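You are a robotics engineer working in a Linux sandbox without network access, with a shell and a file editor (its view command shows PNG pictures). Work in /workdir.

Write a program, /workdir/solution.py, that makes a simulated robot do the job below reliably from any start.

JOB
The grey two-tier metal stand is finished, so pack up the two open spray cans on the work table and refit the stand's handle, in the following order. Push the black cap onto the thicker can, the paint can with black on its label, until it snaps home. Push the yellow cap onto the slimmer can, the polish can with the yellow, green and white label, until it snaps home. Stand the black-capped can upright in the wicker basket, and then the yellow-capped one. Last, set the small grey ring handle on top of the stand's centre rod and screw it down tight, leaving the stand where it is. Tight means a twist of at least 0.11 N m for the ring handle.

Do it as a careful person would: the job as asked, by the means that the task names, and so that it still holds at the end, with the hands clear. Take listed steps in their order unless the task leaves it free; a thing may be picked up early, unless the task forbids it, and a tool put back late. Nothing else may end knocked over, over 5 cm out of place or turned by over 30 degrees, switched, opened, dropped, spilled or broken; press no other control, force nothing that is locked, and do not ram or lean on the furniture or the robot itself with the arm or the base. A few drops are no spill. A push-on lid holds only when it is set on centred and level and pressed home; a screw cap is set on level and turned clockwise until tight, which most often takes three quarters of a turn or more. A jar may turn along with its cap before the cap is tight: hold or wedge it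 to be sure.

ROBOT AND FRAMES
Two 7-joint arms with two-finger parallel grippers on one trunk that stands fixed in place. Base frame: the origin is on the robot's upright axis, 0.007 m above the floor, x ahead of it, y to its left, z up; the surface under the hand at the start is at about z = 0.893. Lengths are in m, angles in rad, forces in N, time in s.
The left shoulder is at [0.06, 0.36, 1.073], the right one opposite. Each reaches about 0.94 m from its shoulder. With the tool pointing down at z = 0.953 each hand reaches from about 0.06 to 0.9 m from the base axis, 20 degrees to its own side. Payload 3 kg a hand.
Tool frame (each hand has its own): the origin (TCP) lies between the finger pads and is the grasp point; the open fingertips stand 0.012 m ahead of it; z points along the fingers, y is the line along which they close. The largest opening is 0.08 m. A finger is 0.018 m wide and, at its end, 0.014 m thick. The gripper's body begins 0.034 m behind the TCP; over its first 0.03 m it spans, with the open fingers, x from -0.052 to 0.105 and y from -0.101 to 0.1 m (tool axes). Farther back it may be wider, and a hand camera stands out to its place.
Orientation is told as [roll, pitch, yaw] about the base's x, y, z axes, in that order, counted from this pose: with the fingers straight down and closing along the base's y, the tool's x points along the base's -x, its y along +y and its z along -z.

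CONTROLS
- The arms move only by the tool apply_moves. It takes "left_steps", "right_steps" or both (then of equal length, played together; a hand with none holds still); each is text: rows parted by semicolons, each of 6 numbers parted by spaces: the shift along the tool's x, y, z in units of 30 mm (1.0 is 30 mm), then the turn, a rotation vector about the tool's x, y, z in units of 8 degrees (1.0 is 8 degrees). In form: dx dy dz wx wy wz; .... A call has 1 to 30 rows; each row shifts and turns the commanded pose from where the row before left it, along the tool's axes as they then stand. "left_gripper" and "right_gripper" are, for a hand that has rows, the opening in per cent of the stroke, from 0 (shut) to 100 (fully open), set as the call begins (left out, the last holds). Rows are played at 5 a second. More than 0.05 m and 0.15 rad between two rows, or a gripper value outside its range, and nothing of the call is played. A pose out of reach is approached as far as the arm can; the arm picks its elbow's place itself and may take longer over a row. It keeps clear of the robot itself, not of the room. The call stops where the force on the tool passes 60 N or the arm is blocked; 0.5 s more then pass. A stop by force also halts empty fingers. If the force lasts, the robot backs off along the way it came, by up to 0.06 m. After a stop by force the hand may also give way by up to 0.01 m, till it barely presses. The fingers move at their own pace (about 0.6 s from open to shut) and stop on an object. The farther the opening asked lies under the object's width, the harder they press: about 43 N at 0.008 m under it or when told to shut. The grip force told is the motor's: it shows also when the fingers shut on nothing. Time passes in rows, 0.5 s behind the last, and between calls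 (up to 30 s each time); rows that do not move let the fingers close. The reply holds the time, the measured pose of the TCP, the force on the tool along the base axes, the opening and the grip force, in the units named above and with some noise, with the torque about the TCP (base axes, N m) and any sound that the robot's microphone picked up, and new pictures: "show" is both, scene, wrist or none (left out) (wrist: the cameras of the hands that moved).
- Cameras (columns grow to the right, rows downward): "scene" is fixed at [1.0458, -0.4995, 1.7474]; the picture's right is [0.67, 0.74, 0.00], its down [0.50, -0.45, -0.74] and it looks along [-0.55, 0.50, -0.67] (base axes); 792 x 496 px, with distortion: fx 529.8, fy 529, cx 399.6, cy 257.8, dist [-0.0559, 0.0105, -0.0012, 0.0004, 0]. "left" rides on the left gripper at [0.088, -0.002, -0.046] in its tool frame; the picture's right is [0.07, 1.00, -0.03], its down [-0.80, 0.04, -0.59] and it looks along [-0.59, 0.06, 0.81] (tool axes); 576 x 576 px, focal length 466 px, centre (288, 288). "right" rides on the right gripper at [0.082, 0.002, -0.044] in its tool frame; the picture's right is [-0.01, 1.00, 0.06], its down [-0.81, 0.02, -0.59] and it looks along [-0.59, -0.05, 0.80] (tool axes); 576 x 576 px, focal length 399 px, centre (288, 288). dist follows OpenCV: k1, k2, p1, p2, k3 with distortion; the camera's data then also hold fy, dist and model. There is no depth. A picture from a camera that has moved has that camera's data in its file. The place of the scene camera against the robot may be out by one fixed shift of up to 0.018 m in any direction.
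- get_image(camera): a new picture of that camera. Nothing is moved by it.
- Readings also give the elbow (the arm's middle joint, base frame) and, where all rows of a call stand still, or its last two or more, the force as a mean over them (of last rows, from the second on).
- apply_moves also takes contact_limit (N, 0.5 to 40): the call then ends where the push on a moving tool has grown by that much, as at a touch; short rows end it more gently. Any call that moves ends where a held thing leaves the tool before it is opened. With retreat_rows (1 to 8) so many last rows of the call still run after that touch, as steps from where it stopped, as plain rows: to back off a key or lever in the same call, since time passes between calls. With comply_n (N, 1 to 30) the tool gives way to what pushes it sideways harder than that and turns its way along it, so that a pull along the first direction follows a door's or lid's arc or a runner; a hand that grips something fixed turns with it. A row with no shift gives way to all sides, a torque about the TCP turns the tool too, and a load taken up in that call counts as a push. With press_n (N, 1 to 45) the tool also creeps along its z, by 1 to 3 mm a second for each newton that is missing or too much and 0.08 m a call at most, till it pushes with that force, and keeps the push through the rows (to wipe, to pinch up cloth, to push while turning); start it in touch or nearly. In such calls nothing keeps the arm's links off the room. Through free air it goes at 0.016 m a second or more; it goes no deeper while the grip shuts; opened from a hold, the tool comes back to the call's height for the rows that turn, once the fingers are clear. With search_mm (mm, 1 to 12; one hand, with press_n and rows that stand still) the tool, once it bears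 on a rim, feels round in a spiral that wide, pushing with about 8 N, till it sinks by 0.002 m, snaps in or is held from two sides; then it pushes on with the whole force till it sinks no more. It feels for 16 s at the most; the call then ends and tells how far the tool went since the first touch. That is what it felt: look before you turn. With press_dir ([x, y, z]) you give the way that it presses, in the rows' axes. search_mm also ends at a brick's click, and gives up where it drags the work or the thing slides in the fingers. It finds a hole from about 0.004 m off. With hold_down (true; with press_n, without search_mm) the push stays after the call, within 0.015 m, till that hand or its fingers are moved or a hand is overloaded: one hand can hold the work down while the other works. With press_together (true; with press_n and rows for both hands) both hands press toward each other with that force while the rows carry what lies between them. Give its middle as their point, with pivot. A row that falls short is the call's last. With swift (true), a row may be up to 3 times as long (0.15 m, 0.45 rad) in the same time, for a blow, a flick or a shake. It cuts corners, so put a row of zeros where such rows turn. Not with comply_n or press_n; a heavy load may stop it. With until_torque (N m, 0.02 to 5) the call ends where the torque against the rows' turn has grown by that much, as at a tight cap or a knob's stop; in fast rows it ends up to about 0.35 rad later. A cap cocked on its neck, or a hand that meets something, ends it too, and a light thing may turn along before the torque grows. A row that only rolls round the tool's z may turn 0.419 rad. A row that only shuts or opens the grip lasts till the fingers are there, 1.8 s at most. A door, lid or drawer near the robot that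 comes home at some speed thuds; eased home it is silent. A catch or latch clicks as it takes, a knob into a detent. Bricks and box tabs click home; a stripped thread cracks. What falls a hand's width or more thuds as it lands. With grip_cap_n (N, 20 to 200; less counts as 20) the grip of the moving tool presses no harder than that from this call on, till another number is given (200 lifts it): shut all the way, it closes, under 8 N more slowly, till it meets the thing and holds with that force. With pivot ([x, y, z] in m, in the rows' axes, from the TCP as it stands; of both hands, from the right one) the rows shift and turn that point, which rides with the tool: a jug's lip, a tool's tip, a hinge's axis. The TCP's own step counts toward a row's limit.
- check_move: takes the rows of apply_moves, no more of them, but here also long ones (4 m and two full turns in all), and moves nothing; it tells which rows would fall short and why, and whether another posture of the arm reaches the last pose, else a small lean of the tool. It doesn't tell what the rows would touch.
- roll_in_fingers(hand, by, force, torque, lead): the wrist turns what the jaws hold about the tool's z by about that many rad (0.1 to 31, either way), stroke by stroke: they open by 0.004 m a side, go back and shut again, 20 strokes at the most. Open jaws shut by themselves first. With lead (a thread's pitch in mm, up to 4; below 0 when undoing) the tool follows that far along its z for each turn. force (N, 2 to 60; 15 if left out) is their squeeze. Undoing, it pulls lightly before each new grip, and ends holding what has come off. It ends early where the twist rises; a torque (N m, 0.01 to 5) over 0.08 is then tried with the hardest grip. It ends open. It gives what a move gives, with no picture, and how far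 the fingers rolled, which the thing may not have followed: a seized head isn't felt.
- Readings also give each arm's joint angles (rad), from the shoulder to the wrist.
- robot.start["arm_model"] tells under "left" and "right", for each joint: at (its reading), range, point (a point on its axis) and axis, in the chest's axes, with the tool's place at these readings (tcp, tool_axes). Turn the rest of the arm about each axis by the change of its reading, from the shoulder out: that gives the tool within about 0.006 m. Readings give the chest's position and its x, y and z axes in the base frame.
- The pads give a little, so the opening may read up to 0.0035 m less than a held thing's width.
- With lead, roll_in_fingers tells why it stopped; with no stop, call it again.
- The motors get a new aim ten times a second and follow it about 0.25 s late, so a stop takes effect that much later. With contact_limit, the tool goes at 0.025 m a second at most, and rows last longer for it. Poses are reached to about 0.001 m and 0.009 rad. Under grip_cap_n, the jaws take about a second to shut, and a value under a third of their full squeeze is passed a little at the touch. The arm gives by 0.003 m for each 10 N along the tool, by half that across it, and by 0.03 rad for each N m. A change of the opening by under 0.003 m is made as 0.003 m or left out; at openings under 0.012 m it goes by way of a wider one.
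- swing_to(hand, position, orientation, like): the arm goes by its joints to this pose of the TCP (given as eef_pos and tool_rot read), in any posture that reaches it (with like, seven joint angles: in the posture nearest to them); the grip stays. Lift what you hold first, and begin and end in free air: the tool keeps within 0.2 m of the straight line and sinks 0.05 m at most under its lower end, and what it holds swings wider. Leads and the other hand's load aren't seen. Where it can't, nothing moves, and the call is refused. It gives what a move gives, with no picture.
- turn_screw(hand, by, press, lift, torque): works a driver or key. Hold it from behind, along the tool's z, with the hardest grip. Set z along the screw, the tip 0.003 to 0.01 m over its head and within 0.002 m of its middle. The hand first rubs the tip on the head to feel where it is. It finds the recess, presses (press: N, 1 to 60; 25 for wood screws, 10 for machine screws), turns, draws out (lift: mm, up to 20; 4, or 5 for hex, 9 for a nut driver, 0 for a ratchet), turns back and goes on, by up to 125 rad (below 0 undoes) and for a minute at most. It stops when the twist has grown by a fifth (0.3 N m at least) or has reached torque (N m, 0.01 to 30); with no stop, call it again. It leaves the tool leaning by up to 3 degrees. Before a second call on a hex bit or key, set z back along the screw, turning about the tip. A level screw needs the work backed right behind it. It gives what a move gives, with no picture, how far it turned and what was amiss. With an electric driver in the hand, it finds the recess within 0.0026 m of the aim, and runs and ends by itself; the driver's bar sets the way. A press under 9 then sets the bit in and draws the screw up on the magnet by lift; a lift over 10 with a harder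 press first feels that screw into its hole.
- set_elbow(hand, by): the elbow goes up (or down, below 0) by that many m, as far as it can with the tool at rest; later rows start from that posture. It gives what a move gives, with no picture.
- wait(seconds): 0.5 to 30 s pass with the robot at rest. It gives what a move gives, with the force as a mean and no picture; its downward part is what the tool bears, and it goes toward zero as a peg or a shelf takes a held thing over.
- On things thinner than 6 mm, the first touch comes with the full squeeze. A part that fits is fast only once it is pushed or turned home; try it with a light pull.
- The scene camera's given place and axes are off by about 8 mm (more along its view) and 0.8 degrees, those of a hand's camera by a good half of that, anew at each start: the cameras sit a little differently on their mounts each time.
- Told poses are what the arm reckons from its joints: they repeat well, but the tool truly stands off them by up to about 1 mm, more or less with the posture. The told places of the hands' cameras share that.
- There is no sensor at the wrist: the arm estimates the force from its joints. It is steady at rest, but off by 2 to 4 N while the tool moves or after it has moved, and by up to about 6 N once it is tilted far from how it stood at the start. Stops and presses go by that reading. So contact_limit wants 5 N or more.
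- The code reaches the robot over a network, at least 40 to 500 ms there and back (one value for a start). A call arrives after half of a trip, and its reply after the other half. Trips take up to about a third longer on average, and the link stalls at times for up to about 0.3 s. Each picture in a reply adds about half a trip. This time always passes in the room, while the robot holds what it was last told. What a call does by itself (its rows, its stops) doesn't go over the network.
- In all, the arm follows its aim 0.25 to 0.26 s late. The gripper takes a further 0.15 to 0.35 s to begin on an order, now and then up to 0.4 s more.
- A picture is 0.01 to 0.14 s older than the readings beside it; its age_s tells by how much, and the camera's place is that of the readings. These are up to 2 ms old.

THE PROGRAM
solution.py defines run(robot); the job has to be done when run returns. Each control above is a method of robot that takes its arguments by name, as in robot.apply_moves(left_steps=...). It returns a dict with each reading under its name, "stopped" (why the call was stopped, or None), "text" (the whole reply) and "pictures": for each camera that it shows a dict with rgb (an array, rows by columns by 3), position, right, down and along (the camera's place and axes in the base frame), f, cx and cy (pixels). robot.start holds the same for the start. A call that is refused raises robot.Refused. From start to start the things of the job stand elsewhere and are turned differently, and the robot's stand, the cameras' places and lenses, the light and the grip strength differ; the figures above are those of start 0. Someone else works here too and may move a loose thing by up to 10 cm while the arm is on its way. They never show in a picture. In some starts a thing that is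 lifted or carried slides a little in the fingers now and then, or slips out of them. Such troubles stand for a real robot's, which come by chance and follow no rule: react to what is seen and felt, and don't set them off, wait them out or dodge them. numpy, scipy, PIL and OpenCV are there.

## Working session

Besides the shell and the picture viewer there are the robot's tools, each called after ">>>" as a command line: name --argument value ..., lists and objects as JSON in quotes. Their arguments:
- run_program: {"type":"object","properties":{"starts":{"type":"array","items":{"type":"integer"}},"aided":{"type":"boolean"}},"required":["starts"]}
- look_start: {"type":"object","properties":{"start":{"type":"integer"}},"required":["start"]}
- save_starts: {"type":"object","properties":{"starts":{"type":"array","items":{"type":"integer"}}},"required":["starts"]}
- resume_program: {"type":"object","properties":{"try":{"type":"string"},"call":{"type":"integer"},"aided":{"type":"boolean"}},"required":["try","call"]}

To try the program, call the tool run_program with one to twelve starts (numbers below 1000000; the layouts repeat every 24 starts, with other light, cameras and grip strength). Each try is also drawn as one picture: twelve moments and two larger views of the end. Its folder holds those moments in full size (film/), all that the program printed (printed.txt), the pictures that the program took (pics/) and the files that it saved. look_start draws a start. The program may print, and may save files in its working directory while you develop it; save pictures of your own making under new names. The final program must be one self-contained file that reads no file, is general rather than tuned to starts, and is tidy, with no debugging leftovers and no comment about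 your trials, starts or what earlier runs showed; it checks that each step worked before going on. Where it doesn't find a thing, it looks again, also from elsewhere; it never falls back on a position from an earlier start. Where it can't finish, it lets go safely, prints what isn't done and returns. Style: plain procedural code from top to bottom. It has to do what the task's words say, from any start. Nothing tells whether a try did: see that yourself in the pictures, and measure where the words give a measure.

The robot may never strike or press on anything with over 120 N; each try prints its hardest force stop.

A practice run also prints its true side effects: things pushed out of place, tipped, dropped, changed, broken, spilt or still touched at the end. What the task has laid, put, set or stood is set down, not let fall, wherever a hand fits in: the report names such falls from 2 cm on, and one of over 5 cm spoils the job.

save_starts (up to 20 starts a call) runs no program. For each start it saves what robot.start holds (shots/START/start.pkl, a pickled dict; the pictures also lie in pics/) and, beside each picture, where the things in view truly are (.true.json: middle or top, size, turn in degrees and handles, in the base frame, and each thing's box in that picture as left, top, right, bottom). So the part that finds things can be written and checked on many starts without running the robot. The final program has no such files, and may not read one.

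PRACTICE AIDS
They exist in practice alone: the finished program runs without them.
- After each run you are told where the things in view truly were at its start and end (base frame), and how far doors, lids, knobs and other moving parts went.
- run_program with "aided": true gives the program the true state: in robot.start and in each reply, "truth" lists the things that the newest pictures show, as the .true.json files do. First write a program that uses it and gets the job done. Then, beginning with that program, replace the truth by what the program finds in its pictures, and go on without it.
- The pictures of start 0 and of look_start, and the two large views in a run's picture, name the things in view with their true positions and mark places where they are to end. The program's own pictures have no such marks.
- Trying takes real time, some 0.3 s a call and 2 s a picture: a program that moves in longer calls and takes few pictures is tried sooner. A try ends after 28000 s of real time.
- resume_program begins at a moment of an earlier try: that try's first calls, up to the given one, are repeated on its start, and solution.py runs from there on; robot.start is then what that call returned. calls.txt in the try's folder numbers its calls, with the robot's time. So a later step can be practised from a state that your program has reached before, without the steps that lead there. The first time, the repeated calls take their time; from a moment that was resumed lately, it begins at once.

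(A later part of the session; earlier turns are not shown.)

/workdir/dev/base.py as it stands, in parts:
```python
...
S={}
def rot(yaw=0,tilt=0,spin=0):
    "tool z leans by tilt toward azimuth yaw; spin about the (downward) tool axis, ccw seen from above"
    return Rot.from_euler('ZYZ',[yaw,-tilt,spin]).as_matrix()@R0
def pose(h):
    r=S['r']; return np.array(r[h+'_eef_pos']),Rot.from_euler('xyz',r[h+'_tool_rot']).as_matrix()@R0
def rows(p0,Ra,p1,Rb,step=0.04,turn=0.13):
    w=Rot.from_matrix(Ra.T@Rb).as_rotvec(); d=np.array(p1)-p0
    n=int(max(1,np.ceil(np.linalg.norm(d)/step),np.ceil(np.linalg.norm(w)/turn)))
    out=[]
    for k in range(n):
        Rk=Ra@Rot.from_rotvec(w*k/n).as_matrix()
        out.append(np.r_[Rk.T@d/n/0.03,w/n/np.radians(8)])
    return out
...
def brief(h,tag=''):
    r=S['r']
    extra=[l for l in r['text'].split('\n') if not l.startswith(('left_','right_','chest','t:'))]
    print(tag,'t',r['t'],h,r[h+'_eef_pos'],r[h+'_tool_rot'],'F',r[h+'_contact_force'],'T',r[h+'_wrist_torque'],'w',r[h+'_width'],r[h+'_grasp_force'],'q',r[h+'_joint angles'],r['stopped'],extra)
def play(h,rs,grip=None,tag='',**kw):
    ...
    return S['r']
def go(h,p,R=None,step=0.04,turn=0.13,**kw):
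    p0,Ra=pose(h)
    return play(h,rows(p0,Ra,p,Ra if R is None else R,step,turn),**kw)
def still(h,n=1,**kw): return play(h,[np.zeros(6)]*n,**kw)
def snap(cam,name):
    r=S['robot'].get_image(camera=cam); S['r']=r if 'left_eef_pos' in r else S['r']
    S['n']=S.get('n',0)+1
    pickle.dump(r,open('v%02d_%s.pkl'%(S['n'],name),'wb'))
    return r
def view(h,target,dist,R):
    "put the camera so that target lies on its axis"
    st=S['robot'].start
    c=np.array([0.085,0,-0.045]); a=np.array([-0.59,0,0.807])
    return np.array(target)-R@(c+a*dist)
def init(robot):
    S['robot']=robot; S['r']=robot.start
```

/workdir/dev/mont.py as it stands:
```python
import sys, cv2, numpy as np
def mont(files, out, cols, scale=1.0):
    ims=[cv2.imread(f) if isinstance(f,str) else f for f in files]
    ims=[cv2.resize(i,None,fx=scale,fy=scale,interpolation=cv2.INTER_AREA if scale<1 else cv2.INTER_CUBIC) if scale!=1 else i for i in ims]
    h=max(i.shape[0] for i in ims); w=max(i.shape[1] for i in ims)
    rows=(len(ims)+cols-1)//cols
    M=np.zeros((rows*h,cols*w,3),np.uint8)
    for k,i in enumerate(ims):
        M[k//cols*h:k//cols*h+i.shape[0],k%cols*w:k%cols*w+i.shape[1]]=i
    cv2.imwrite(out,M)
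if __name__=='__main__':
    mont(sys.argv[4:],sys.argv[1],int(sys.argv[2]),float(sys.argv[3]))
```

View /workdir/tmp/a.png

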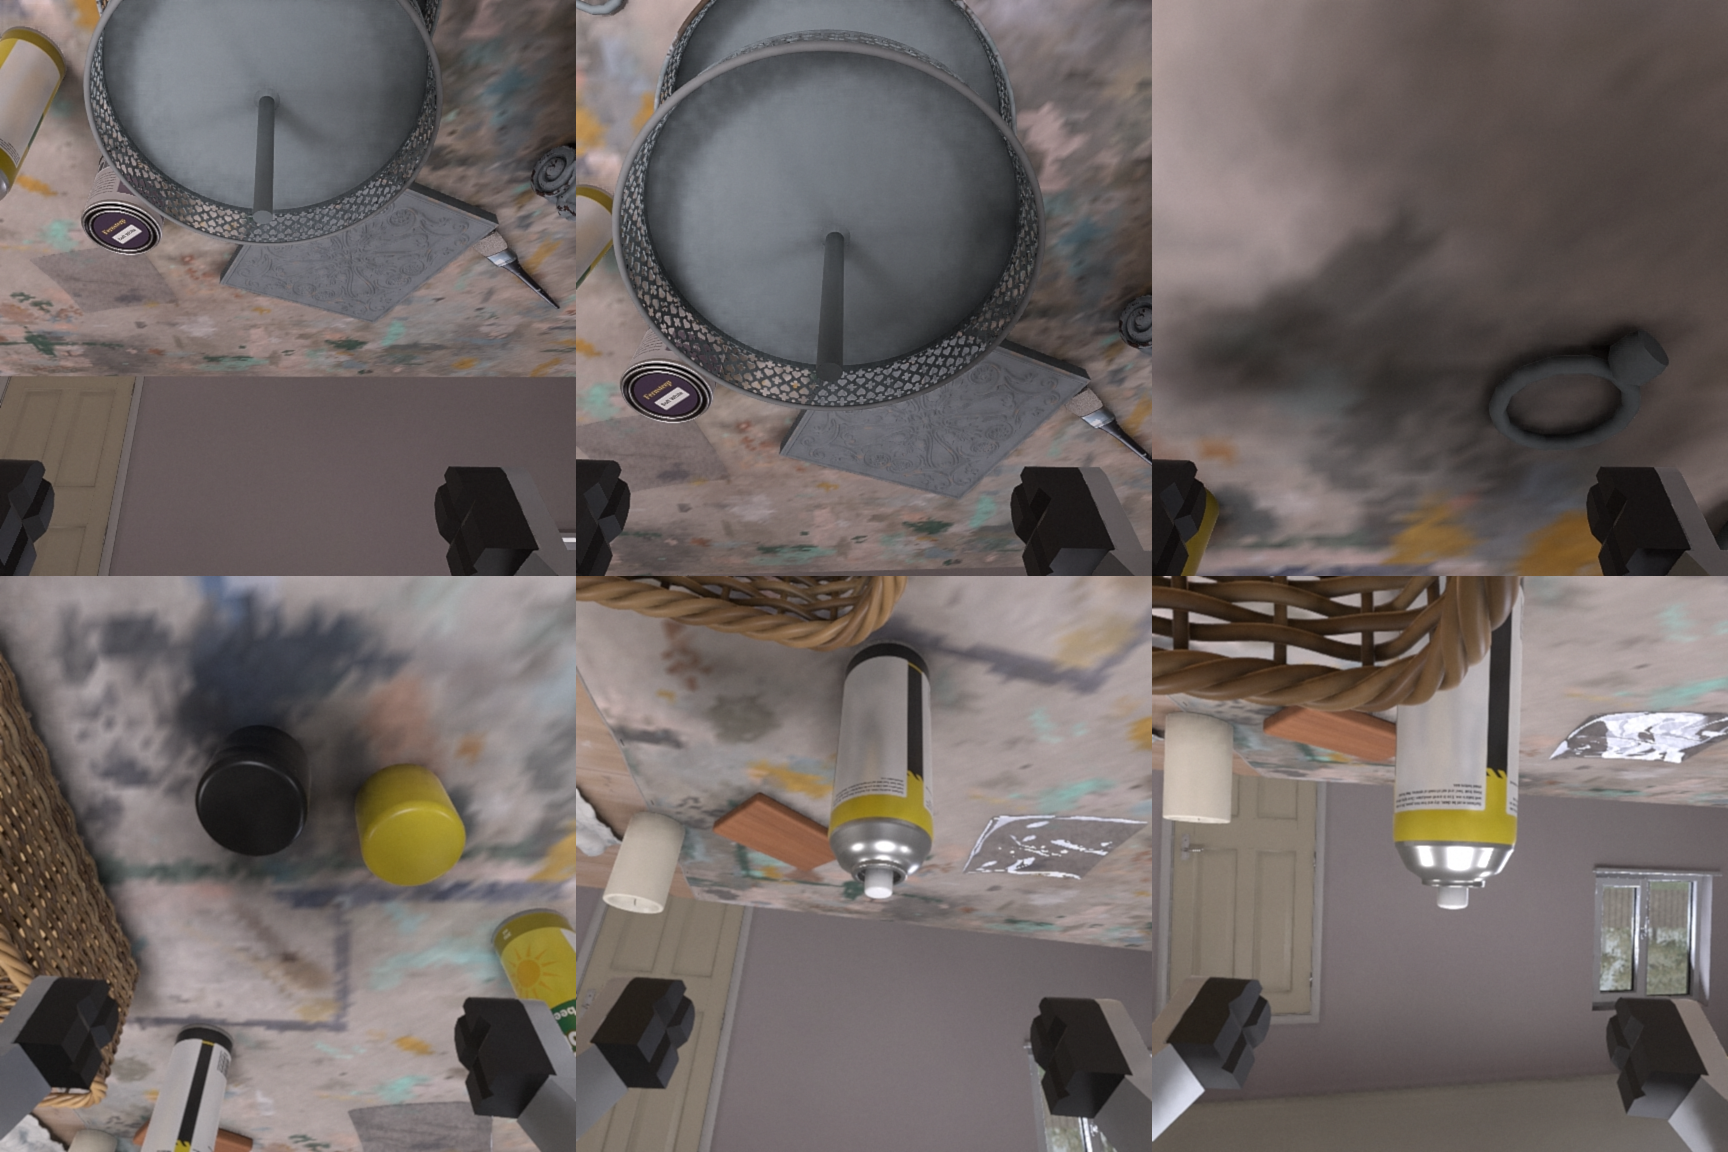

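```bash
cd /workdir; sed -i "s/if not l.startswith(('left_','right_','chest','t:'))\]/if not l.startswith(('left_','right_','chest','t:')) and 'joints allow' not in l]/; s/,'q',r\[h+'_joint angles'\],/,*(['q',r[h+'_joint angles']] if S.get('q') else []),/" dev/base.py
cat dev/base.py > solution.py; cat >> solution.py <<'E'
def show(r,names=('lid','polish','spray')):
    for t in r.get('truth',[]):
        if any(n in t['name'] for n in names) and 'white' not in t['name']: print('   ',t['name'],t['centre'],t['yaw'],t['tilt'],t['foot_top_z'])
def run(robot):
    init(robot)
    h='left'; R=rot(0,0)
    go('right',[0.45,-0.3,1.3],R)
    cap=np.array([0.548,0.064,0.948]); can=np.array([0.667,0.19,1.101])
    go(h,cap+[0,0,0.35],R)
    go(h,cap+[0,0,0.03],R)
    go(h,cap+[0,0,-0.028],R,step=0.02)
    still(h,1,grip=0,tag='shut')
    snap(h,'held')
    go(h,cap+[0,0,0.22],R)
    go(h,can+[0,0,0.04],R)
    go(h,can+[0,0,0.03],R)
    show(snap(h,'over'))
    Rr=rot(1.0,0.9); go('right',view('right',can,0.3,Rr),Rr)
    show(snap('right','over'))
    go(h,can+[0,0,-0.04],R,step=0.003,contact_limit=6,tag='touch')
    show(snap('right','touch'))
    for f in (10,20,30,45):
        still(h,8,press_n=f,tag='press%d'%f)
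    show(snap('right','pressed'))
    p,_=pose(h)
    go(h,p+[0,0,0.03],R,step=0.005,tag='lift')
    still(h,4)
    show(snap('right','lifted'))
    go(h,p+[0,0,-0.01],R,step=0.003,contact_limit=6,tag='down')
    still(h,1,grip=100)
    go(h,p+[0,0,0.1],R)
    show(snap('right','done'))
E
```

```text
(no output)
```

>>> run_program --starts '[0]' --aided true

```text
start 0: the program ran to its end; ended at 39 s after 26 calls; force stops 0; side effects: none; picture: runs/004_start0/film.png
truly, at the start (base frame, m): spray can middle [0.857, -0.113, 0.984], turned 69.0 degrees; furniture polish can middle [0.667, 0.19, 0.997], turned -24.0 degrees; wicker basket top [0.588, -0.272, 0.9], turned -177.0 degrees; two-tier stand middle [0.562, 0.425, 1.043], turned 105.0 degrees
truly, at the end (base frame, m): spray can middle [0.857, -0.113, 0.984], turned 69.0 degrees; furniture polish can middle [0.663, 0.191, 0.997], turned -24.0 degrees; wicker basket top [0.588, -0.272, 0.9], turned -177.0 degrees; two-tier stand middle [0.562, 0.425, 1.043], turned 105.0 degrees; lid middle [0.663, 0.191, 1.095], turned 38.0 degrees; lid middle [0.526, -0.033, 0.919], turned 55.0 degrees; white paint lid middle [0.815, 0.262, 0.989], turned -163.0 degrees; white paint tin middle [0.815, 0.262, 0.94], turned -163.0 degrees; ring handle middle [0.462, 0.242, 0.899], turned 59.0 degrees; wicker basket middle [0.588, -0.272, 0.953], turned -177.0 degrees
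ked; the commanded pose now lies on the row's line, as far along as the tool got"]
    spray can [0.857, -0.113, 0.984] 69.0 0 [0.893, 1.075]
    furniture polish can [0.667, 0.19, 0.997] -24.0 0 [0.893, 1.101]
    lid [0.667, 0.19, 1.096] 38.0 0 [1.069, 1.124]
    lid [0.526, -0.033, 0.919] 55.0 0 [0.893, 0.945]
press10 t 23.9 left [0.6664, 0.1903, 1.0967] [0.0, -0.002, -0.004] F [-1.7, 0.9, 9.8] T [-0.06, 0.11, 0.06] w 0.0605 42.8 None []
press20 t 26.1 left [0.6665, 0.1901, 1.0966] [0.0, -0.005, -0.003] F [-3.7, 1.8, 19.8] T [-0.03, 0.19, 0.06] w 0.0605 43.2 None []
press30 t 28.3 left [0.6668, 0.1901, 1.0964] [0.0, -0.011, -0.003] F [-5.6, 2.9, 29.8] T [-0.01, 0.24, 0.06] w 0.0605 43.2 None []
press45 t 30.6 left [0.6665, 0.1901, 1.0952] [-0.002, -0.021, -0.003] F [-7.2, 3.1, 44.8] T [-0.03, 0.2, 0.08] w 0.0605 42.8 None ['heard: snap']
    spray can [0.857, -0.113, 0.984] 69.0 0 [0.893, 1.075]
    furniture polish can [0.667, 0.19, 0.997] -24.0 0 [0.893, 1.101]
    lid [0.667, 0.19, 1.095] 38.0 0 [1.067, 1.123]
    lid [0.526, -0.033, 0.919] 55.0 0 [0.893, 0.945]
lift t 32.8 left [0.6677, 0.1909, 1.0968] [-0.002, 0.026, -0.002] F [-0.2, -0.5, -2.7] T [0.06, -0.09, 0.09] w 0.0605 43.5 None []
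 t 34.2 left [0.6678, 0.191, 1.0976] [-0.002, 0.025, -0.002] F [-0.1, -0.5, -2.8] T [0.06, -0.07, 0.09] w 0.0605 43.2 None []
    spray can [0.857, -0.113, 0.984] 69.0 0 [0.893, 1.075]
    furniture polish can [0.665, 0.191, 0.999] -24.0 2 [0.894, 1.105]
    lid [0.668, 0.191, 1.098] 38.0 2 [1.069, 1.127]
    lid [0.526, -0.033, 0.919] 55.0 0 [0.893, 0.945]
down t 35.9 left [0.6668, 0.1899, 1.0961] [0.004, 0.014, -0.002] F [-0.7, -0.1, 0.1] T [-0.15, 0.02, 0.03] w 0.0605 43.0 stopped in row 4 (left hand): the force on the tool changed by as much as was asked; the commanded pose now lies on the row's line, as far along as the tool got ["stopped in row 4 (left hand): the force on the tool changed by as much as was asked; the commanded pose now lies on the row's line, as far along as the tool got"]
 t 37.1 left [0.6668, 0.19, 1.0961] [0.004, 0.014, -0.002] F [-0.1, 0.1, 0.0] T [-0.1, -0.03, 0.04] w 0.0801 0.1 None []
 t 38.3 left [0.6658, 0.1902, 1.1949] [-0.003, -0.011, 0.003] F [0.8, 0.1, -0.8] T [0.06, 0.1, 0.03] w 0.0801 0.2 None []
    spray can [0.857, -0.113, 0.984] 69.0 0 [0.893, 1.075]
    furniture polish can [0.663, 0.191, 0.997] -24.0 0 [0.893, 1.101]
    lid [0.663, 0.191, 1.095] 38.0 0 [1.067, 1.123]
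    lid [0.526, -0.033, 0.919] 55.0 0 [0.893, 0.945]
```

```bash
cd /workdir; d=runs/004_start0; head -22 $d/printed.txt | cut -c1-200 | grep -v '^    '; ls $d/pics | grep png | tr '\n' ' '; cat > dev/sh.py <<'E'
import sys,glob,pickle,cv2,numpy as np
sys.path.insert(0,'/workdir/dev')
from mont import mont
# usage: sh.py rundir cols scale [pattern...]
d=sorted(glob.glob('/workdir/runs/%s*'%sys.argv[1]))[-1]
fs=sorted(f for p in (sys.argv[4:] or ['']) for f in glob.glob(d+'/v*%s*.pkl'%p))
ims=[]
for f in fs:
    for c,p in pickle.load(open(f,'rb'))['pictures'].items():
        im=np.ascontiguousarray(p['rgb'][:,:,::-1])
        if c!='scene' and p['down'][2]>0: im=np.ascontiguousarray(im[::-1,::-1])
        cv2.putText(im,f.split('/')[-1][:-4]+' '+c,(5,25),0,0.9,(0,255,0),2); ims.append(im)
mont(ims,'/workdir/tmp/a.png',int(sys.argv[2]),float(sys.argv[3]))
E
python3 dev/sh.py 004 4 0.6
```

```text
 t 1.8 right [0.4497, -0.3002, 1.2995] [0.003, 0.002, 0.0] F [0.9, 0.7, 1.0] T [-0.06, 0.0, 0.05] w 0.0801 0.1 None []
 t 3.9 left [0.5476, 0.0637, 1.2982] [0.002, 0.0, 0.002] F [-0.2, 0.4, 0.4] T [0.04, -0.2, 0.03] w 0.0801 0.0 None []
 t 6.4 left [0.5486, 0.0632, 0.9776] [0.0, 0.0, 0.002] F [-0.5, -1.0, -0.4] T [0.19, -0.02, 0.01] w 0.0801 0.0 None []
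 t 7.7 left [0.5471, 0.0642, 0.9199] [0.002, 0.002, -0.009] F [-0.1, -0.1, -0.7] T [0.15, -0.16, 0.13] w 0.0801 0.1 None []
shut t 9.4 left [0.5475, 0.0638, 0.9207] [0.002, 0.0, -0.009] F [0.1, -0.1, 0.8] T [0.07, -0.22, 0.12] w 0.0552 42.9 None []
 t 11.7 left [0.5477, 0.0655, 1.1673] [-0.002, -0.003, 0.0] F [-0.1, -0.3, -0.3] T [0.07, -0.15, 0.02] w 0.0552 43.0 None []
 t 13.3 left [0.6672, 0.1907, 1.14] [-0.005, 0.0, 0.003] F [-0.5, 0.2, 0.8] T [0.0, -0.03, 0.12] w 0.0552 42.8 None []
 t 14.6 left [0.6667, 0.1886, 1.1306] [0.005, -0.002, 0.004] F [-0.5, -0.5, -0.2] T [0.09, -0.1, 0.06] w 0.0602 43.4 None []
 t 17.7 right [0.5536, 0.0115, 1.1527] [-0.012, -0.904, 1.012] F [-0.5, 0.0, -2.3] T [-0.08, -0.29, 0.05] w 0.0801 0.1 None []
touch t 21.4 left [0.6664, 0.1906, 1.0968] [0.0, 0.002, -0.003] F [-0.2, 0.2, 0.5] T [-0.04, 0.11, 0.05] w 0.0605 43.3 stopped in row 14 (left hand): the force on the tool changed by as much as was as
000_left.png 000_right.png 000_scene.png 007_left.png 012_left.png 015_right.png 017_right.png 024_right.png 027_right.png 032_right.png 
```

View /workdir/tmp/a.png

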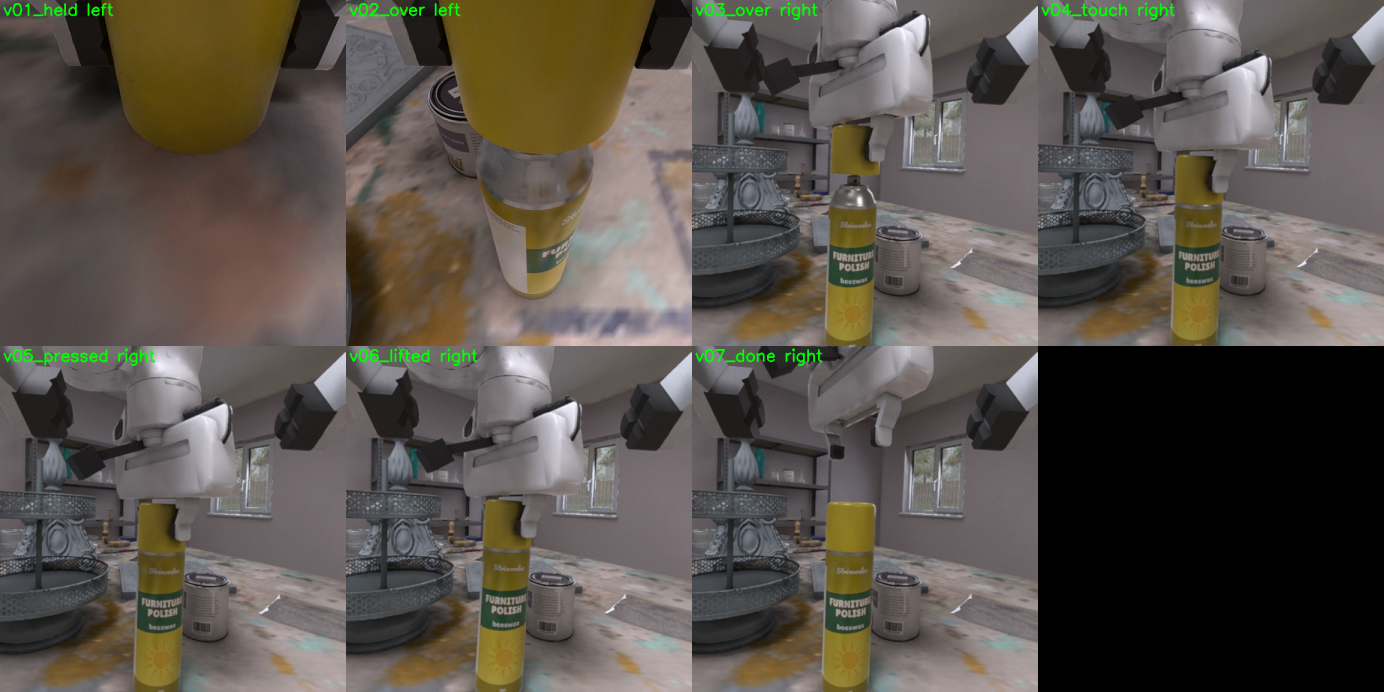

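```bash
cd /workdir; python3 - <<'E'
s=open('dev/base.py').read()
s=s.replace('''def go(h,p,R=None,step=0.04,turn=0.13,**kw):
    p0,Ra=pose(h)
    return play(h,rows(p0,Ra,p,Ra if R is None else R,step,turn),**kw)''','''def go(h,p,R=None,step=0.04,turn=0.13,**kw):
    p0,Ra=S.get(h) or pose(h)
    R=Ra if R is None else R
    r=play(h,rows(p0,Ra,p,R,step,turn),**kw)
    S[h]=None if r['stopped'] else (np.array(p,float),R)
    return r
def truth(r,name):
    return [t for t in r.get('truth',[]) if t['name']==name and 'centre' in t]
def show(r,*names):
    for n in names:
        for t in truth(r,n): print('      >',t['name'],t['centre'],t['yaw'],t['tilt'],t['foot_top_z'])
def frame(z,x):
    z=np.array(z,float); z/=np.linalg.norm(z); x=np.array(x,float); x=x-z*(x@z); x/=np.linalg.norm(x)
    return np.c_[x,np.cross(z,x),z]''')
s=s.replace("r['stopped'],extra)","[e[:90] for e in extra])")
open('dev/base.py','w').write(s)
E
cat dev/base.py > solution.py; cat >> solution.py <<'E'
def ring(r):
    t=truth(r,'ring handle')[0]; y=np.radians(t['yaw']+90); a=np.array([np.cos(y),np.sin(y),0])
    return np.array(t['centre'])-0.0065*a,a
def run(robot):
    init(robot); Z=0.893; up=np.array([0,0,1.])
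    h='left'; R=rot(0,0)
    stand=np.array([0.562,0.425,Z])
    go('right',[0.45,-0.3,1.3],R)
    go(h,[0.45,0.2,1.35],R)
    go(h,[0.43,0.17,1.02],rot(1.0)); r=snap(h,'ring'); c,a=ring(r)
    out=c-stand; out[2]=0; out/=np.linalg.norm(out)
    R=frame([0,0,-1],out); y=R[:,1]*(-1 if R[:,1]@a>0 else 1)
    p=c+y*0.0245; p[2]=Z+0.0135
    go(h,p+up*0.03,R,grip=30)
    go(h,p,R,step=0.01)
    snap(h,'pre')
    still(h,1,grip=0,tag='shut')
    go(h,p+up*0.015,R)
    show(snap(h,'held'),'ring handle')
    want=np.radians(-130); d=(want-np.arctan2(a[1],a[0])+np.pi)%(2*np.pi)-np.pi
    q=np.array([0.43,0.14,p[2]])
    go(h,q+up*0.04,R)
    R=Rot.from_euler('z',d).as_matrix()@R
    go(h,q+up*0.04,R)
    go(h,q+up*0.001,R,step=0.01)
    still(h,1,grip=30)
    go(h,q+up*0.1,R)
    r=snap(h,'ring'); show(r,'ring handle'); c,a=ring(r)
    go(h,q+up*0.45,rot(0))
    go(h,[0.4,0.3,1.35],rot(0))
    h='right'
    R=frame([0,0,-1],a); p=c+a*0.038; p[2]=Z+0.0135
    go(h,p+up*0.3,R,grip=45)
    go(h,p+up*0.03,R)
    go(h,p,R,step=0.01)
    still(h,1,grip=0,tag='shut')
    show(snap(h,'held'),'ring handle')
    go(h,p+up*0.2,R)
    RA=frame([0,1,-1],[0,-1,-1]); pA=np.array([0.43,-0.05,1.12])
    S['q']=1
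    go(h,pA,RA)
    show(snap(h,'held'),'ring handle')
    top=pA+RA@np.array([-0.0625,0,0.009])
    a=RA@np.array([1,0,-0.08]); a/=np.linalg.norm(a)
    RB=frame(a,[-1,0,0])
    h='left'
    go(h,top-a*0.15,RB,grip=40)
    go(h,top-a*0.04,RB)
    show(snap(h,'near'),'ring handle')
    go(h,top-a*0.002,RB,step=0.01,contact_limit=8)
    show(snap(h,'at'),'ring handle')
    snap('scene','at')
    still(h,1,grip=0,tag='shut')
    still('right',1,grip=50,tag='open')
    go('right',pA-RA[:,2]*0.08,RA)
    show(snap('right','given'),'ring handle')
    show(snap(h,'given'),'ring handle')
E
```

```text
(no output)
```

>>> run_program --starts '[0]' --aided true

```text
start 0: the program ran to its end; ended at 51 s after 37 calls; force stops 0; side effects: stand/cap is still touched; picture: runs/005_start0/film.png
truly, at the start (base frame, m): spray can middle [0.857, -0.113, 0.984], turned 69.0 degrees; furniture polish can middle [0.667, 0.19, 0.997], turned -24.0 degrees; wicker basket top [0.588, -0.272, 0.9], turned -177.0 degrees; two-tier stand middle [0.562, 0.425, 1.043], turned 105.0 degrees
truly, at the end (base frame, m): spray can middle [0.857, -0.113, 0.984], turned 69.0 degrees; furniture polish can middle [0.667, 0.19, 0.997], turned -24.0 degrees; wicker basket top [0.588, -0.272, 0.9], turned -177.0 degrees; two-tier stand middle [0.562, 0.425, 1.043], turned 105.0 degrees; ring handle middle [0.43, -0.023, 1.137], turned 180.0 degrees; lid middle [0.527, -0.03, 0.919], turned 55.0 degrees; lid middle [0.548, 0.064, 0.92], turned 38.0 degrees; wicker basket middle [0.588, -0.272, 0.953], turned -177.0 degrees
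 0.899] 138.0 95 [0.887, 0.91]
 t 24.9 left [0.4299, 0.14, 1.3565] [0.0, -0.004, -0.061] F [-0.2, 0.3, -1.2] T [-0.03, -0.09, -0.07] w 0.0241 0.1 []
 t 26.6 left [0.4103, 0.3025, 1.3494] [0.0, -0.004, -0.057] F [-0.4, -0.3, 0.3] T [-0.08, 0.06, -0.02] w 0.0241 0.1 []
 t 30.3 right [0.392, 0.095, 1.2068] [-0.002, -0.005, 0.833] F [-0.6, 0.2, 0.7] T [-0.13, -0.26, -0.17] w 0.0364 0.1 []
 t 32.5 right [0.3923, 0.0951, 0.9364] [-0.002, 0.0, 0.84] F [0.0, -0.7, 0.0] T [0.01, -0.13, -0.03] w 0.0364 0.0 []
 t 33.9 right [0.3917, 0.0948, 0.9063] [-0.002, 0.0, 0.84] F [0.3, 0.0, -0.1] T [-0.03, -0.05, 0.01] w 0.0364 0.0 []
shut t 35.9 right [0.3916, 0.0958, 0.9062] [-0.002, 0.0, 0.84] F [0.4, 0.0, 0.8] T [-0.12, -0.05, -0.03] w 0.0146 42.6 []
      > ring handle [0.412, 0.12, 0.899] 140.0 95 [0.887, 0.91]
 t 37.9 right [0.3919, 0.0959, 1.1062] [-0.002, 0.002, 0.84] F [-0.2, 0.0, -1.3] T [-0.01, -0.14, 0.05] w 0.0146 43.3 []
 t 40.3 right [0.4305, -0.0492, 1.1194] [-0.002, -0.786, 1.569] F [-1.5, 2.9, -2.8] T [-0.25, -0.23, -0.02] w 0.0146 43.0 q [0.803, -0.401, -0.237, 2.512, 0.867, 0.752, -1.578] []
      > ring handle [0.431, -0.022, 1.136] -179.0 50 [1.107, 1.165]
 t 42.5 left [0.4286, 0.1146, 1.2547] [-0.864, 0.002, -0.066] F [0.3, 0.8, 1.0] T [-0.01, 0.08, -0.01] w 0.0319 0.1 q [-0.693, -0.733, 0.648, 2.258, 1.251, 1.738, -0.223] []
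 t 43.8 left [0.4243, 0.0317, 1.1828] [-0.862, 0.003, -0.065] F [1.1, 0.7, 1.0] T [-0.03, 0.2, -0.14] w 0.0319 0.0 q [-0.66, -0.764, 0.876, 2.347, 1.426, 1.548, -0.229] []
      > ring handle [0.43, -0.022, 1.136] -179.0 50 [1.107, 1.165]
 t 46.1 left [0.4222, 0.0024, 1.1586] [-0.862, 0.002, -0.065] F [-0.5, -0.2, -0.2] T [-0.06, 0.05, 0.03] w 0.0319 0.1 q [-0.649, -0.749, 0.965, 2.354, 1.48, 1.466, -0.23] []
      > ring handle [0.431, -0.022, 1.136] -179.0 50 [1.107, 1.165]
shut t 48.1 left [0.4222, 0.0024, 1.1588] [-0.864, 0.004, -0.063] F [-0.6, 0.0, 0.2] T [-0.07, 0.08, 0.05] w 0.0056 42.7 q [-0.649, -0.749, 0.963, 2.354, 1.482, 1.466, -0.229] []
open t 49.3 right [0.4308, -0.0494, 1.1194] [-0.004, -0.784, 1.568] F [-0.9, 1.8, -3.5] T [0.0, -0.3, 0.06] w 0.0395 0.0 q [0.801, -0.401, -0.236, 2.512, 0.866, 0.75, -1.576] []
 t 50.7 right [0.4305, -0.1065, 1.1763] [-0.004, -0.784, 1.568] F [-1.5, 1.8, -2.1] T [-0.28, -0.42, -0.07] w 0.0395 0.1 q [0.698, -0.548, -0.272, 2.487, 0.709, 0.934, -1.487] []
      > ring handle [0.43, -0.023, 1.137] 180.0 48 [1.107, 1.167]
      > ring handle [0.43, -0.023, 1.137] 180.0 48 [1.107, 1.167]
```

```bash
cd /workdir; d=runs/005_start0; head -18 $d/printed.txt | cut -c1-150; python3 dev/sh.py 005 4 0.6 pre held near at given; tail -5 $d/calls.txt
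```

```text
 t 1.8 right [0.4497, -0.3002, 1.2995] [0.003, 0.002, 0.0] F [0.9, 0.7, 1.0] T [-0.06, 0.0, 0.05] w 0.0801 0.1 []
 t 3.1 left [0.4502, 0.1991, 1.3497] [0.003, 0.0, 0.002] F [-0.5, 0.1, -0.5] T [-0.05, -0.08, -0.03] w 0.0801 0.2 []
 t 5.5 left [0.4303, 0.1697, 1.0194] [-0.002, -0.004, 1.0] F [-0.2, -1.0, -0.3] T [0.21, -0.02, 0.11] w 0.0801 0.0 []
 t 6.9 left [0.4898, 0.2266, 0.9363] [0.0, 0.004, 1.101] F [-1.8, -1.3, 0.6] T [0.01, -0.18, 0.13] w 0.0241 0.0 []
 t 8.4 left [0.4899, 0.2264, 0.906] [-0.002, 0.004, 1.101] F [-0.5, -0.5, 0.2] T [0.12, -0.05, 0.1] w 0.0241 0.1 []
shut t 10.0 left [0.49, 0.2263, 0.906] [-0.002, 0.004, 1.101] F [-0.4, -0.3, 0.2] T [0.12, -0.03, 0.09] w 0.007 43.0 []
 t 11.0 left [0.4903, 0.2265, 0.9215] [-0.004, 0.004, 1.101] F [-0.1, 0.1, -1.5] T [0.14, -0.07, -0.07] w 0.007 43.0 []
      > ring handle [0.464, 0.24, 0.914] 61.0 95 [0.903, 0.925]
 t 12.5 left [0.4305, 0.14, 0.9463] [-0.002, 0.004, 1.101] F [-0.5, -0.2, -1.0] T [0.06, -0.11, -0.04] w 0.007 43.1 []
 t 15.7 left [0.4307, 0.1406, 0.946] [0.002, -0.002, 2.449] F [-1.4, 0.3, 0.2] T [-0.04, -0.12, 0.11] w 0.007 42.8 ['left hand out of reach, approache
 t 17.3 left [0.4308, 0.141, 0.9068] [0.002, 0.0, 2.449] F [-0.3, -0.7, 0.2] T [0.02, -0.14, 0.24] w 0.007 43.2 []
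 t 18.7 left [0.4308, 0.1411, 0.9068] [0.002, 0.0, 2.449] F [-0.3, -0.7, 0.0] T [0.04, -0.15, 0.24] w 0.0241 0.1 []
 t 20.0 left [0.4301, 0.1405, 1.006] [0.0, 0.0, 2.458] F [-0.4, 0.1, -0.4] T [-0.02, -0.12, 0.01] w 0.0241 0.0 []
      > ring handle [0.412, 0.119, 0.899] 138.0 95 [0.887, 0.91]
 t 24.9 left [0.4299, 0.14, 1.3565] [0.0, -0.004, -0.061] F [-0.2, 0.3, -1.2] T [-0.03, -0.09, -0.07] w 0.0241 0.1 []
 t 26.6 left [0.4103, 0.3025, 1.3494] [0.0, -0.004, -0.057] F [-0.4, -0.3, 0.3] T [-0.08, 0.06, -0.02] w 0.0241 0.1 []
 t 30.3 right [0.392, 0.095, 1.2068] [-0.002, -0.005, 0.833] F [-0.6, 0.2, 0.7] T [-0.13, -0.26, -0.17] w 0.0364 0.1 []
 t 32.5 right [0.3923, 0.0951, 0.9364] [-0.002, 0.0, 0.84] F [0.0, -0.7, 0.0] T [0.01, -0.13, -0.03] w 0.0364 0.0 []
33 48.1 s apply_moves
34 49.3 s apply_moves
35 50.7 s apply_moves
36 50.8 s get_image
37 51.0 s get_image
```

View /workdir/tmp/a.png

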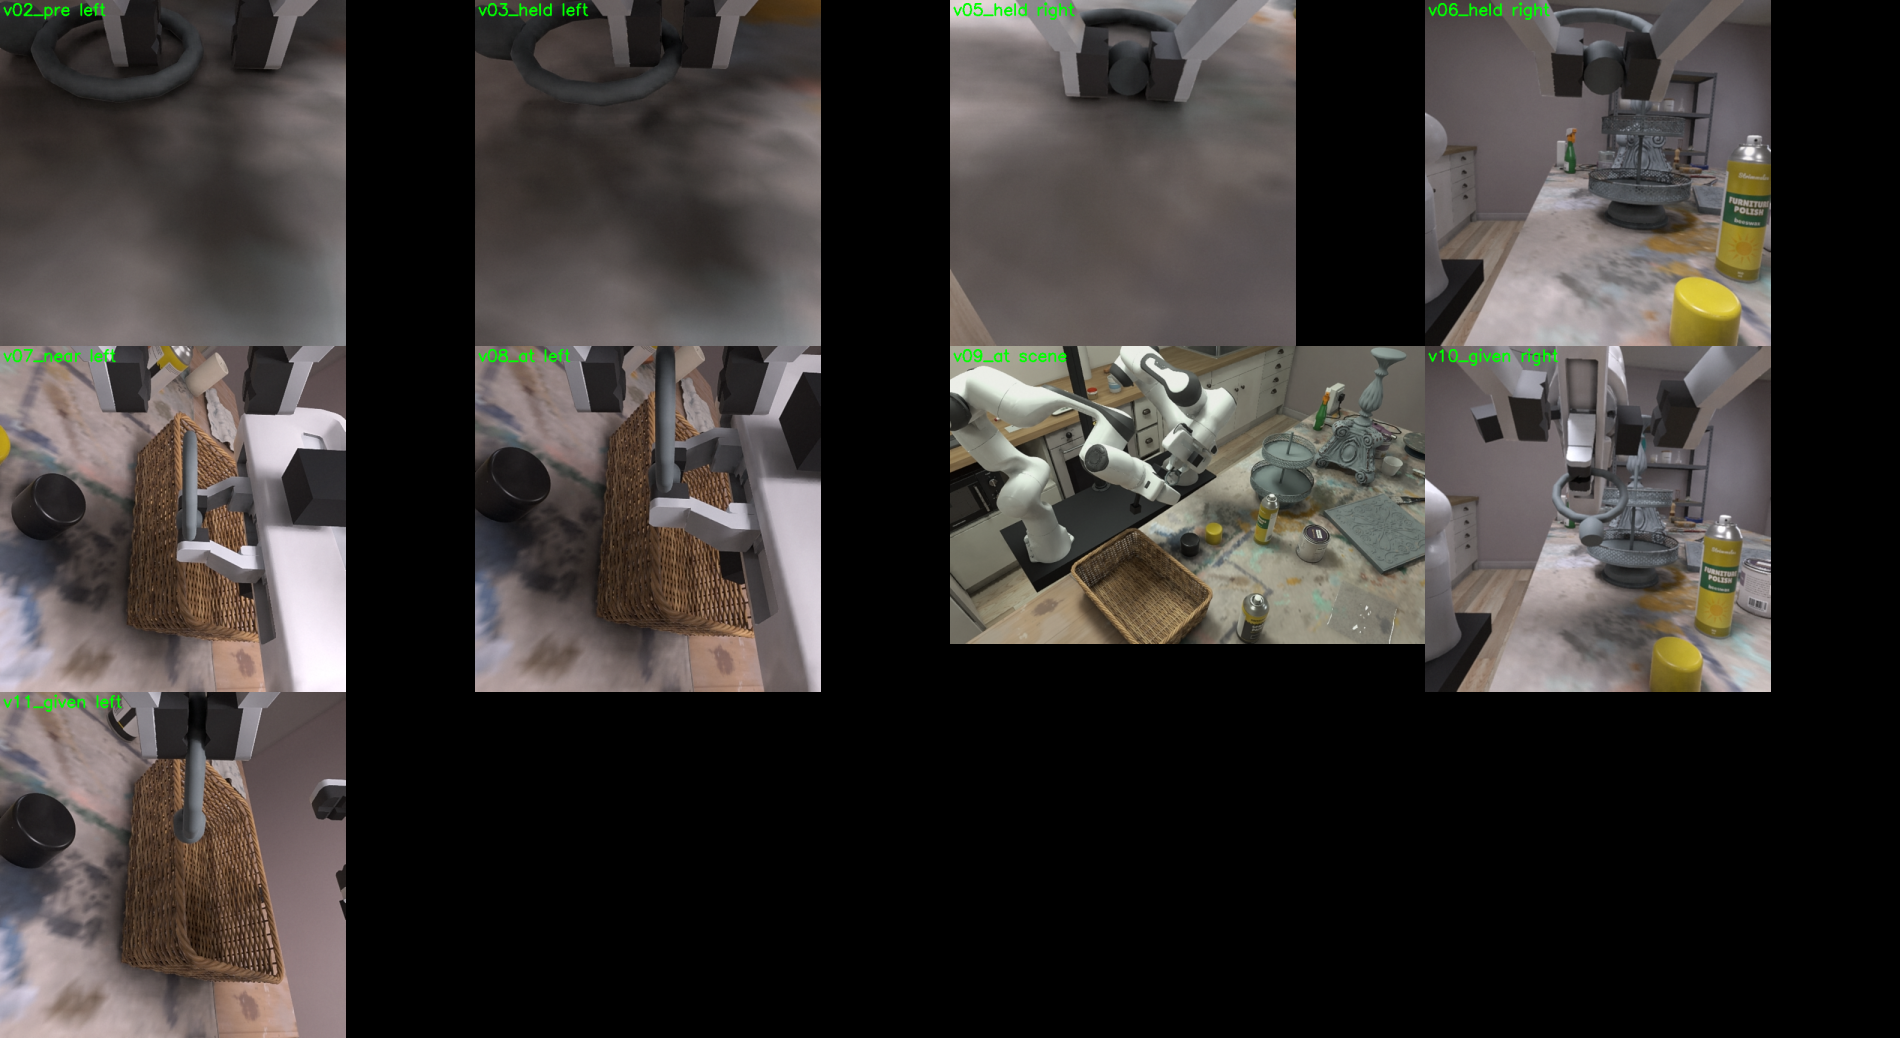

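```bash
cd /workdir; grep -o "left hand out of reach.*" runs/005_start0/printed.txt; sed -n 26,32p runs/005_start0/calls.txt; sed -i "s/\[e\[:90\] for e in extra\]/[e[:S.get('cut',90)] for e in extra]/" dev/base.py; cat dev/base.py > solution.py; cat >> solution.py <<'E'
def run(robot):
    init(robot); Z=0.893; up=np.array([0,0,1.])
    RA=frame([0,1,-1],[0,-1,-1]); pA=np.array([0.43,-0.05,1.12])
    top=pA+RA@np.array([-0.0625,0,0.009])+[0.0005,0,0]
    a=RA@np.array([1,0,-0.08]); a/=np.linalg.norm(a)
    RB=frame(a,[-1,0,0])
    h='left'
    go(h,top-a*0.04,RB)
    go(h,top+a*0.001,RB,step=0.01,contact_limit=8)
    still(h,1,grip=0,tag='shut')
    still('right',1,grip=50,tag='open')
    go('right',pA-RA[:,2]*0.08,RA)
    R=rot(0)
    go(h,[0.45,0.15,1.32],R)
    rod=np.array([0.562,0.425,1.193])
    go(h,rod+up*0.09,R)
    Rr=rot(1.1,0.9); go('right',view('right',rod+up*0.02,0.3,Rr),Rr,grip=100)
    go(h,rod+up*0.075,R)
    r=snap('right','over'); show(r,'ring handle','two-tier stand')
    off=np.array(truth(r,'ring handle')[0]['centre'])-pose(h)[0]; print(off)
    go(h,rod+up*0.04,R,step=0.001,contact_limit=5,tag='touch')
    still(h,5,press_n=8,tag='press')
    show(snap('right','touch'),'ring handle','two-tier stand')
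    snap(h,'touch')
    for k in range(4):
        play(h,[np.array([0,0,0,0,0,0.1/np.radians(8)])]*8,press_n=8,until_torque=0.3,tag='turn')
        show(snap('right','turn'),'ring handle','two-tier stand')
E
```

```text
left hand out of reach, approached as far as the arm can: row 11 (row 11: joint 2, 7 at it']
26 40.4 s get_image
27 42.5 s apply_moves
28 43.8 s apply_moves
29 43.9 s get_image
30 46.1 s apply_moves
31 46.2 s get_image
32 46.5 s get_image
```

>>> resume_program --try "005_start0" --call 29 --aided true

```text
start 0: the program ran to its end; ended at 73 s after 22 calls; force stops 0; side effects: stand/cap is still touched; picture: runs/006_start0/film.png
truly, at the start (base frame, m): spray can middle [0.857, -0.113, 0.984], turned 69.0 degrees; furniture polish can middle [0.667, 0.19, 0.997], turned -24.0 degrees; wicker basket top [0.588, -0.272, 0.9], turned -177.0 degrees; two-tier stand middle [0.562, 0.425, 1.043], turned 105.0 degrees
truly, at the end (base frame, m): spray can middle [0.857, -0.113, 0.984], turned 69.0 degrees; furniture polish can middle [0.667, 0.19, 0.997], turned -24.0 degrees; wicker basket top [0.588, -0.272, 0.9], turned -177.0 degrees; two-tier stand middle [0.561, 0.425, 1.043], turned 105.0 degrees; ring handle middle [0.561, 0.425, 1.23], turned -3.0 degrees; lid middle [0.548, 0.064, 0.92], turned 38.0 degrees; white paint lid middle [0.815, 0.262, 0.989], turned -163.0 degrees; lid middle [0.527, -0.03, 0.919], turned 55.0 degrees; white paint tin middle [0.815, 0.262, 0.94], turned -163.0 degrees
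 t 48.5 left [0.43, -0.0002, 1.1575] [-0.869, -0.007, 0.0] F [-0.3, 0.8, 1.2] T [0.06, -0.02, 0.0] w 0.0056 43.0 []
open t 49.7 right [0.4311, -0.0495, 1.1194] [-0.004, -0.788, 1.571] F [-1.3, 2.5, -3.2] T [-0.08, -0.3, 0.01] w 0.0395 0.0 []
 t 51.0 right [0.4297, -0.1073, 1.1764] [0.003, -0.784, 1.565] F [-0.4, 3.0, -3.1] T [-0.28, -0.3, -0.11] w 0.0395 0.1 []
 t 53.0 left [0.4495, 0.1511, 1.3203] [-0.007, -0.005, 0.005] F [-0.6, -1.4, -0.6] T [0.19, -0.15, 0.13] w 0.0056 43.0 []
 t 55.2 left [0.5604, 0.4257, 1.2819] [-0.007, -0.005, 0.005] F [-0.5, -0.5, -0.2] T [0.01, -0.01, 0.05] w 0.0056 43.4 []
 t 57.7 right [0.4657, 0.2359, 1.2629] [0.0, -0.899, 1.1] F [-0.3, 0.6, -3.0] T [-0.01, -0.44, 0.01] w 0.0795 0.1 []
 t 58.5 left [0.5605, 0.4257, 1.2674] [-0.007, -0.005, 0.005] F [-1.1, -1.2, -0.7] T [0.2, -0.06, 0.17] w 0.0056 42.7 []
      > ring handle [0.561, 0.426, 1.237] -180.0 2 [1.201, 1.272]
      > two-tier stand [0.562, 0.425, 1.043] 105.0 0 [0.893, 1.193]
[ 0.0005  0.0003 -0.0304]
touch t 61.1 left [0.561, 0.4259, 1.2605] [-0.007, -0.004, 0.005] F [0.3, -0.8, -0.9] T [0.09, -0.04, 0.19] w 0.0056 42.8 ['stopped in row 9 (left hand): the force on the tool changed by as much as was asked; the c']
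press t 62.8 left [0.5613, 0.4259, 1.2604] [-0.005, -0.005, 0.005] F [1.2, -2.3, 6.8] T [0.27, -0.03, 0.16] w 0.0056 42.6 []
      > ring handle [0.561, 0.426, 1.23] -180.0 0 [1.195, 1.265]
      > two-tier stand [0.562, 0.425, 1.043] 105.0 0 [0.892, 1.193]
turn t 65.4 left [0.5614, 0.4256, 1.2601] [0.005, -0.007, -0.796] F [2.6, -1.3, 8.6] T [0.01, -0.05, -0.03] w 0.0056 42.9 []
      > ring handle [0.562, 0.425, 1.23] 134.0 0 [1.195, 1.265]
      > two-tier stand [0.562, 0.425, 1.043] 105.0 0 [0.892, 1.193]
turn t 68.3 left [0.5616, 0.4256, 1.2599] [0.007, -0.002, -1.595] F [1.4, -1.6, 7.1] T [0.13, -0.19, 0.08] w 0.0056 43.3 []
      > ring handle [0.562, 0.425, 1.23] 89.0 0 [1.195, 1.265]
      > two-tier stand [0.562, 0.425, 1.043] 105.0 0 [0.893, 1.193]
turn t 70.8 left [0.5613, 0.4254, 1.2597] [0.004, 0.003, -2.396] F [2.3, -2.0, 7.5] T [0.06, -0.08, 0.07] w 0.0056 43.4 []
      > ring handle [0.561, 0.425, 1.23] 43.0 0 [1.195, 1.265]
      > two-tier stand [0.562, 0.425, 1.043] 105.0 0 [0.893, 1.193]
turn t 73.2 left [0.5607, 0.4252, 1.2596] [0.002, 0.011, 3.087] F [2.1, -1.2, 8.0] T [-0.11, 0.02, 0.02] w 0.0056 43.3 []
      > ring handle [0.561, 0.425, 1.23] -3.0 0 [1.195, 1.265]
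      > two-tier stand [0.561, 0.425, 1.043] 105.0 0 [0.892, 1.193]
```

```bash
cd /workdir; tail -2 runs/006_start0/calls.txt; python3 dev/sh.py 006 3 0.8 over touch; cat dev/base.py > solution.py; cat >> solution.py <<'E'
def run(robot):
    init(robot); Z=0.893; up=np.array([0,0,1.]); h='left'; S['cut']=200
    still(h,1,grip=100)
    show(snap('right','open'),'ring handle','two-tier stand')
    play(h,[np.array([0,0,0,0,0,-np.pi/10/np.radians(8)])]*10,tag='back')
    still(h,1,grip=0)
    still(h,5,tag='zero')
    for k in range(14):
        play(h,[np.array([0,0,0,0,0,0.05/np.radians(8)])]*4+[np.zeros(6)]*4,tag='turn')
        show(snap('right','turn'),'ring handle','two-tier stand')
E
```

```text
50 73.2 s apply_moves
51 73.4 s get_image
```

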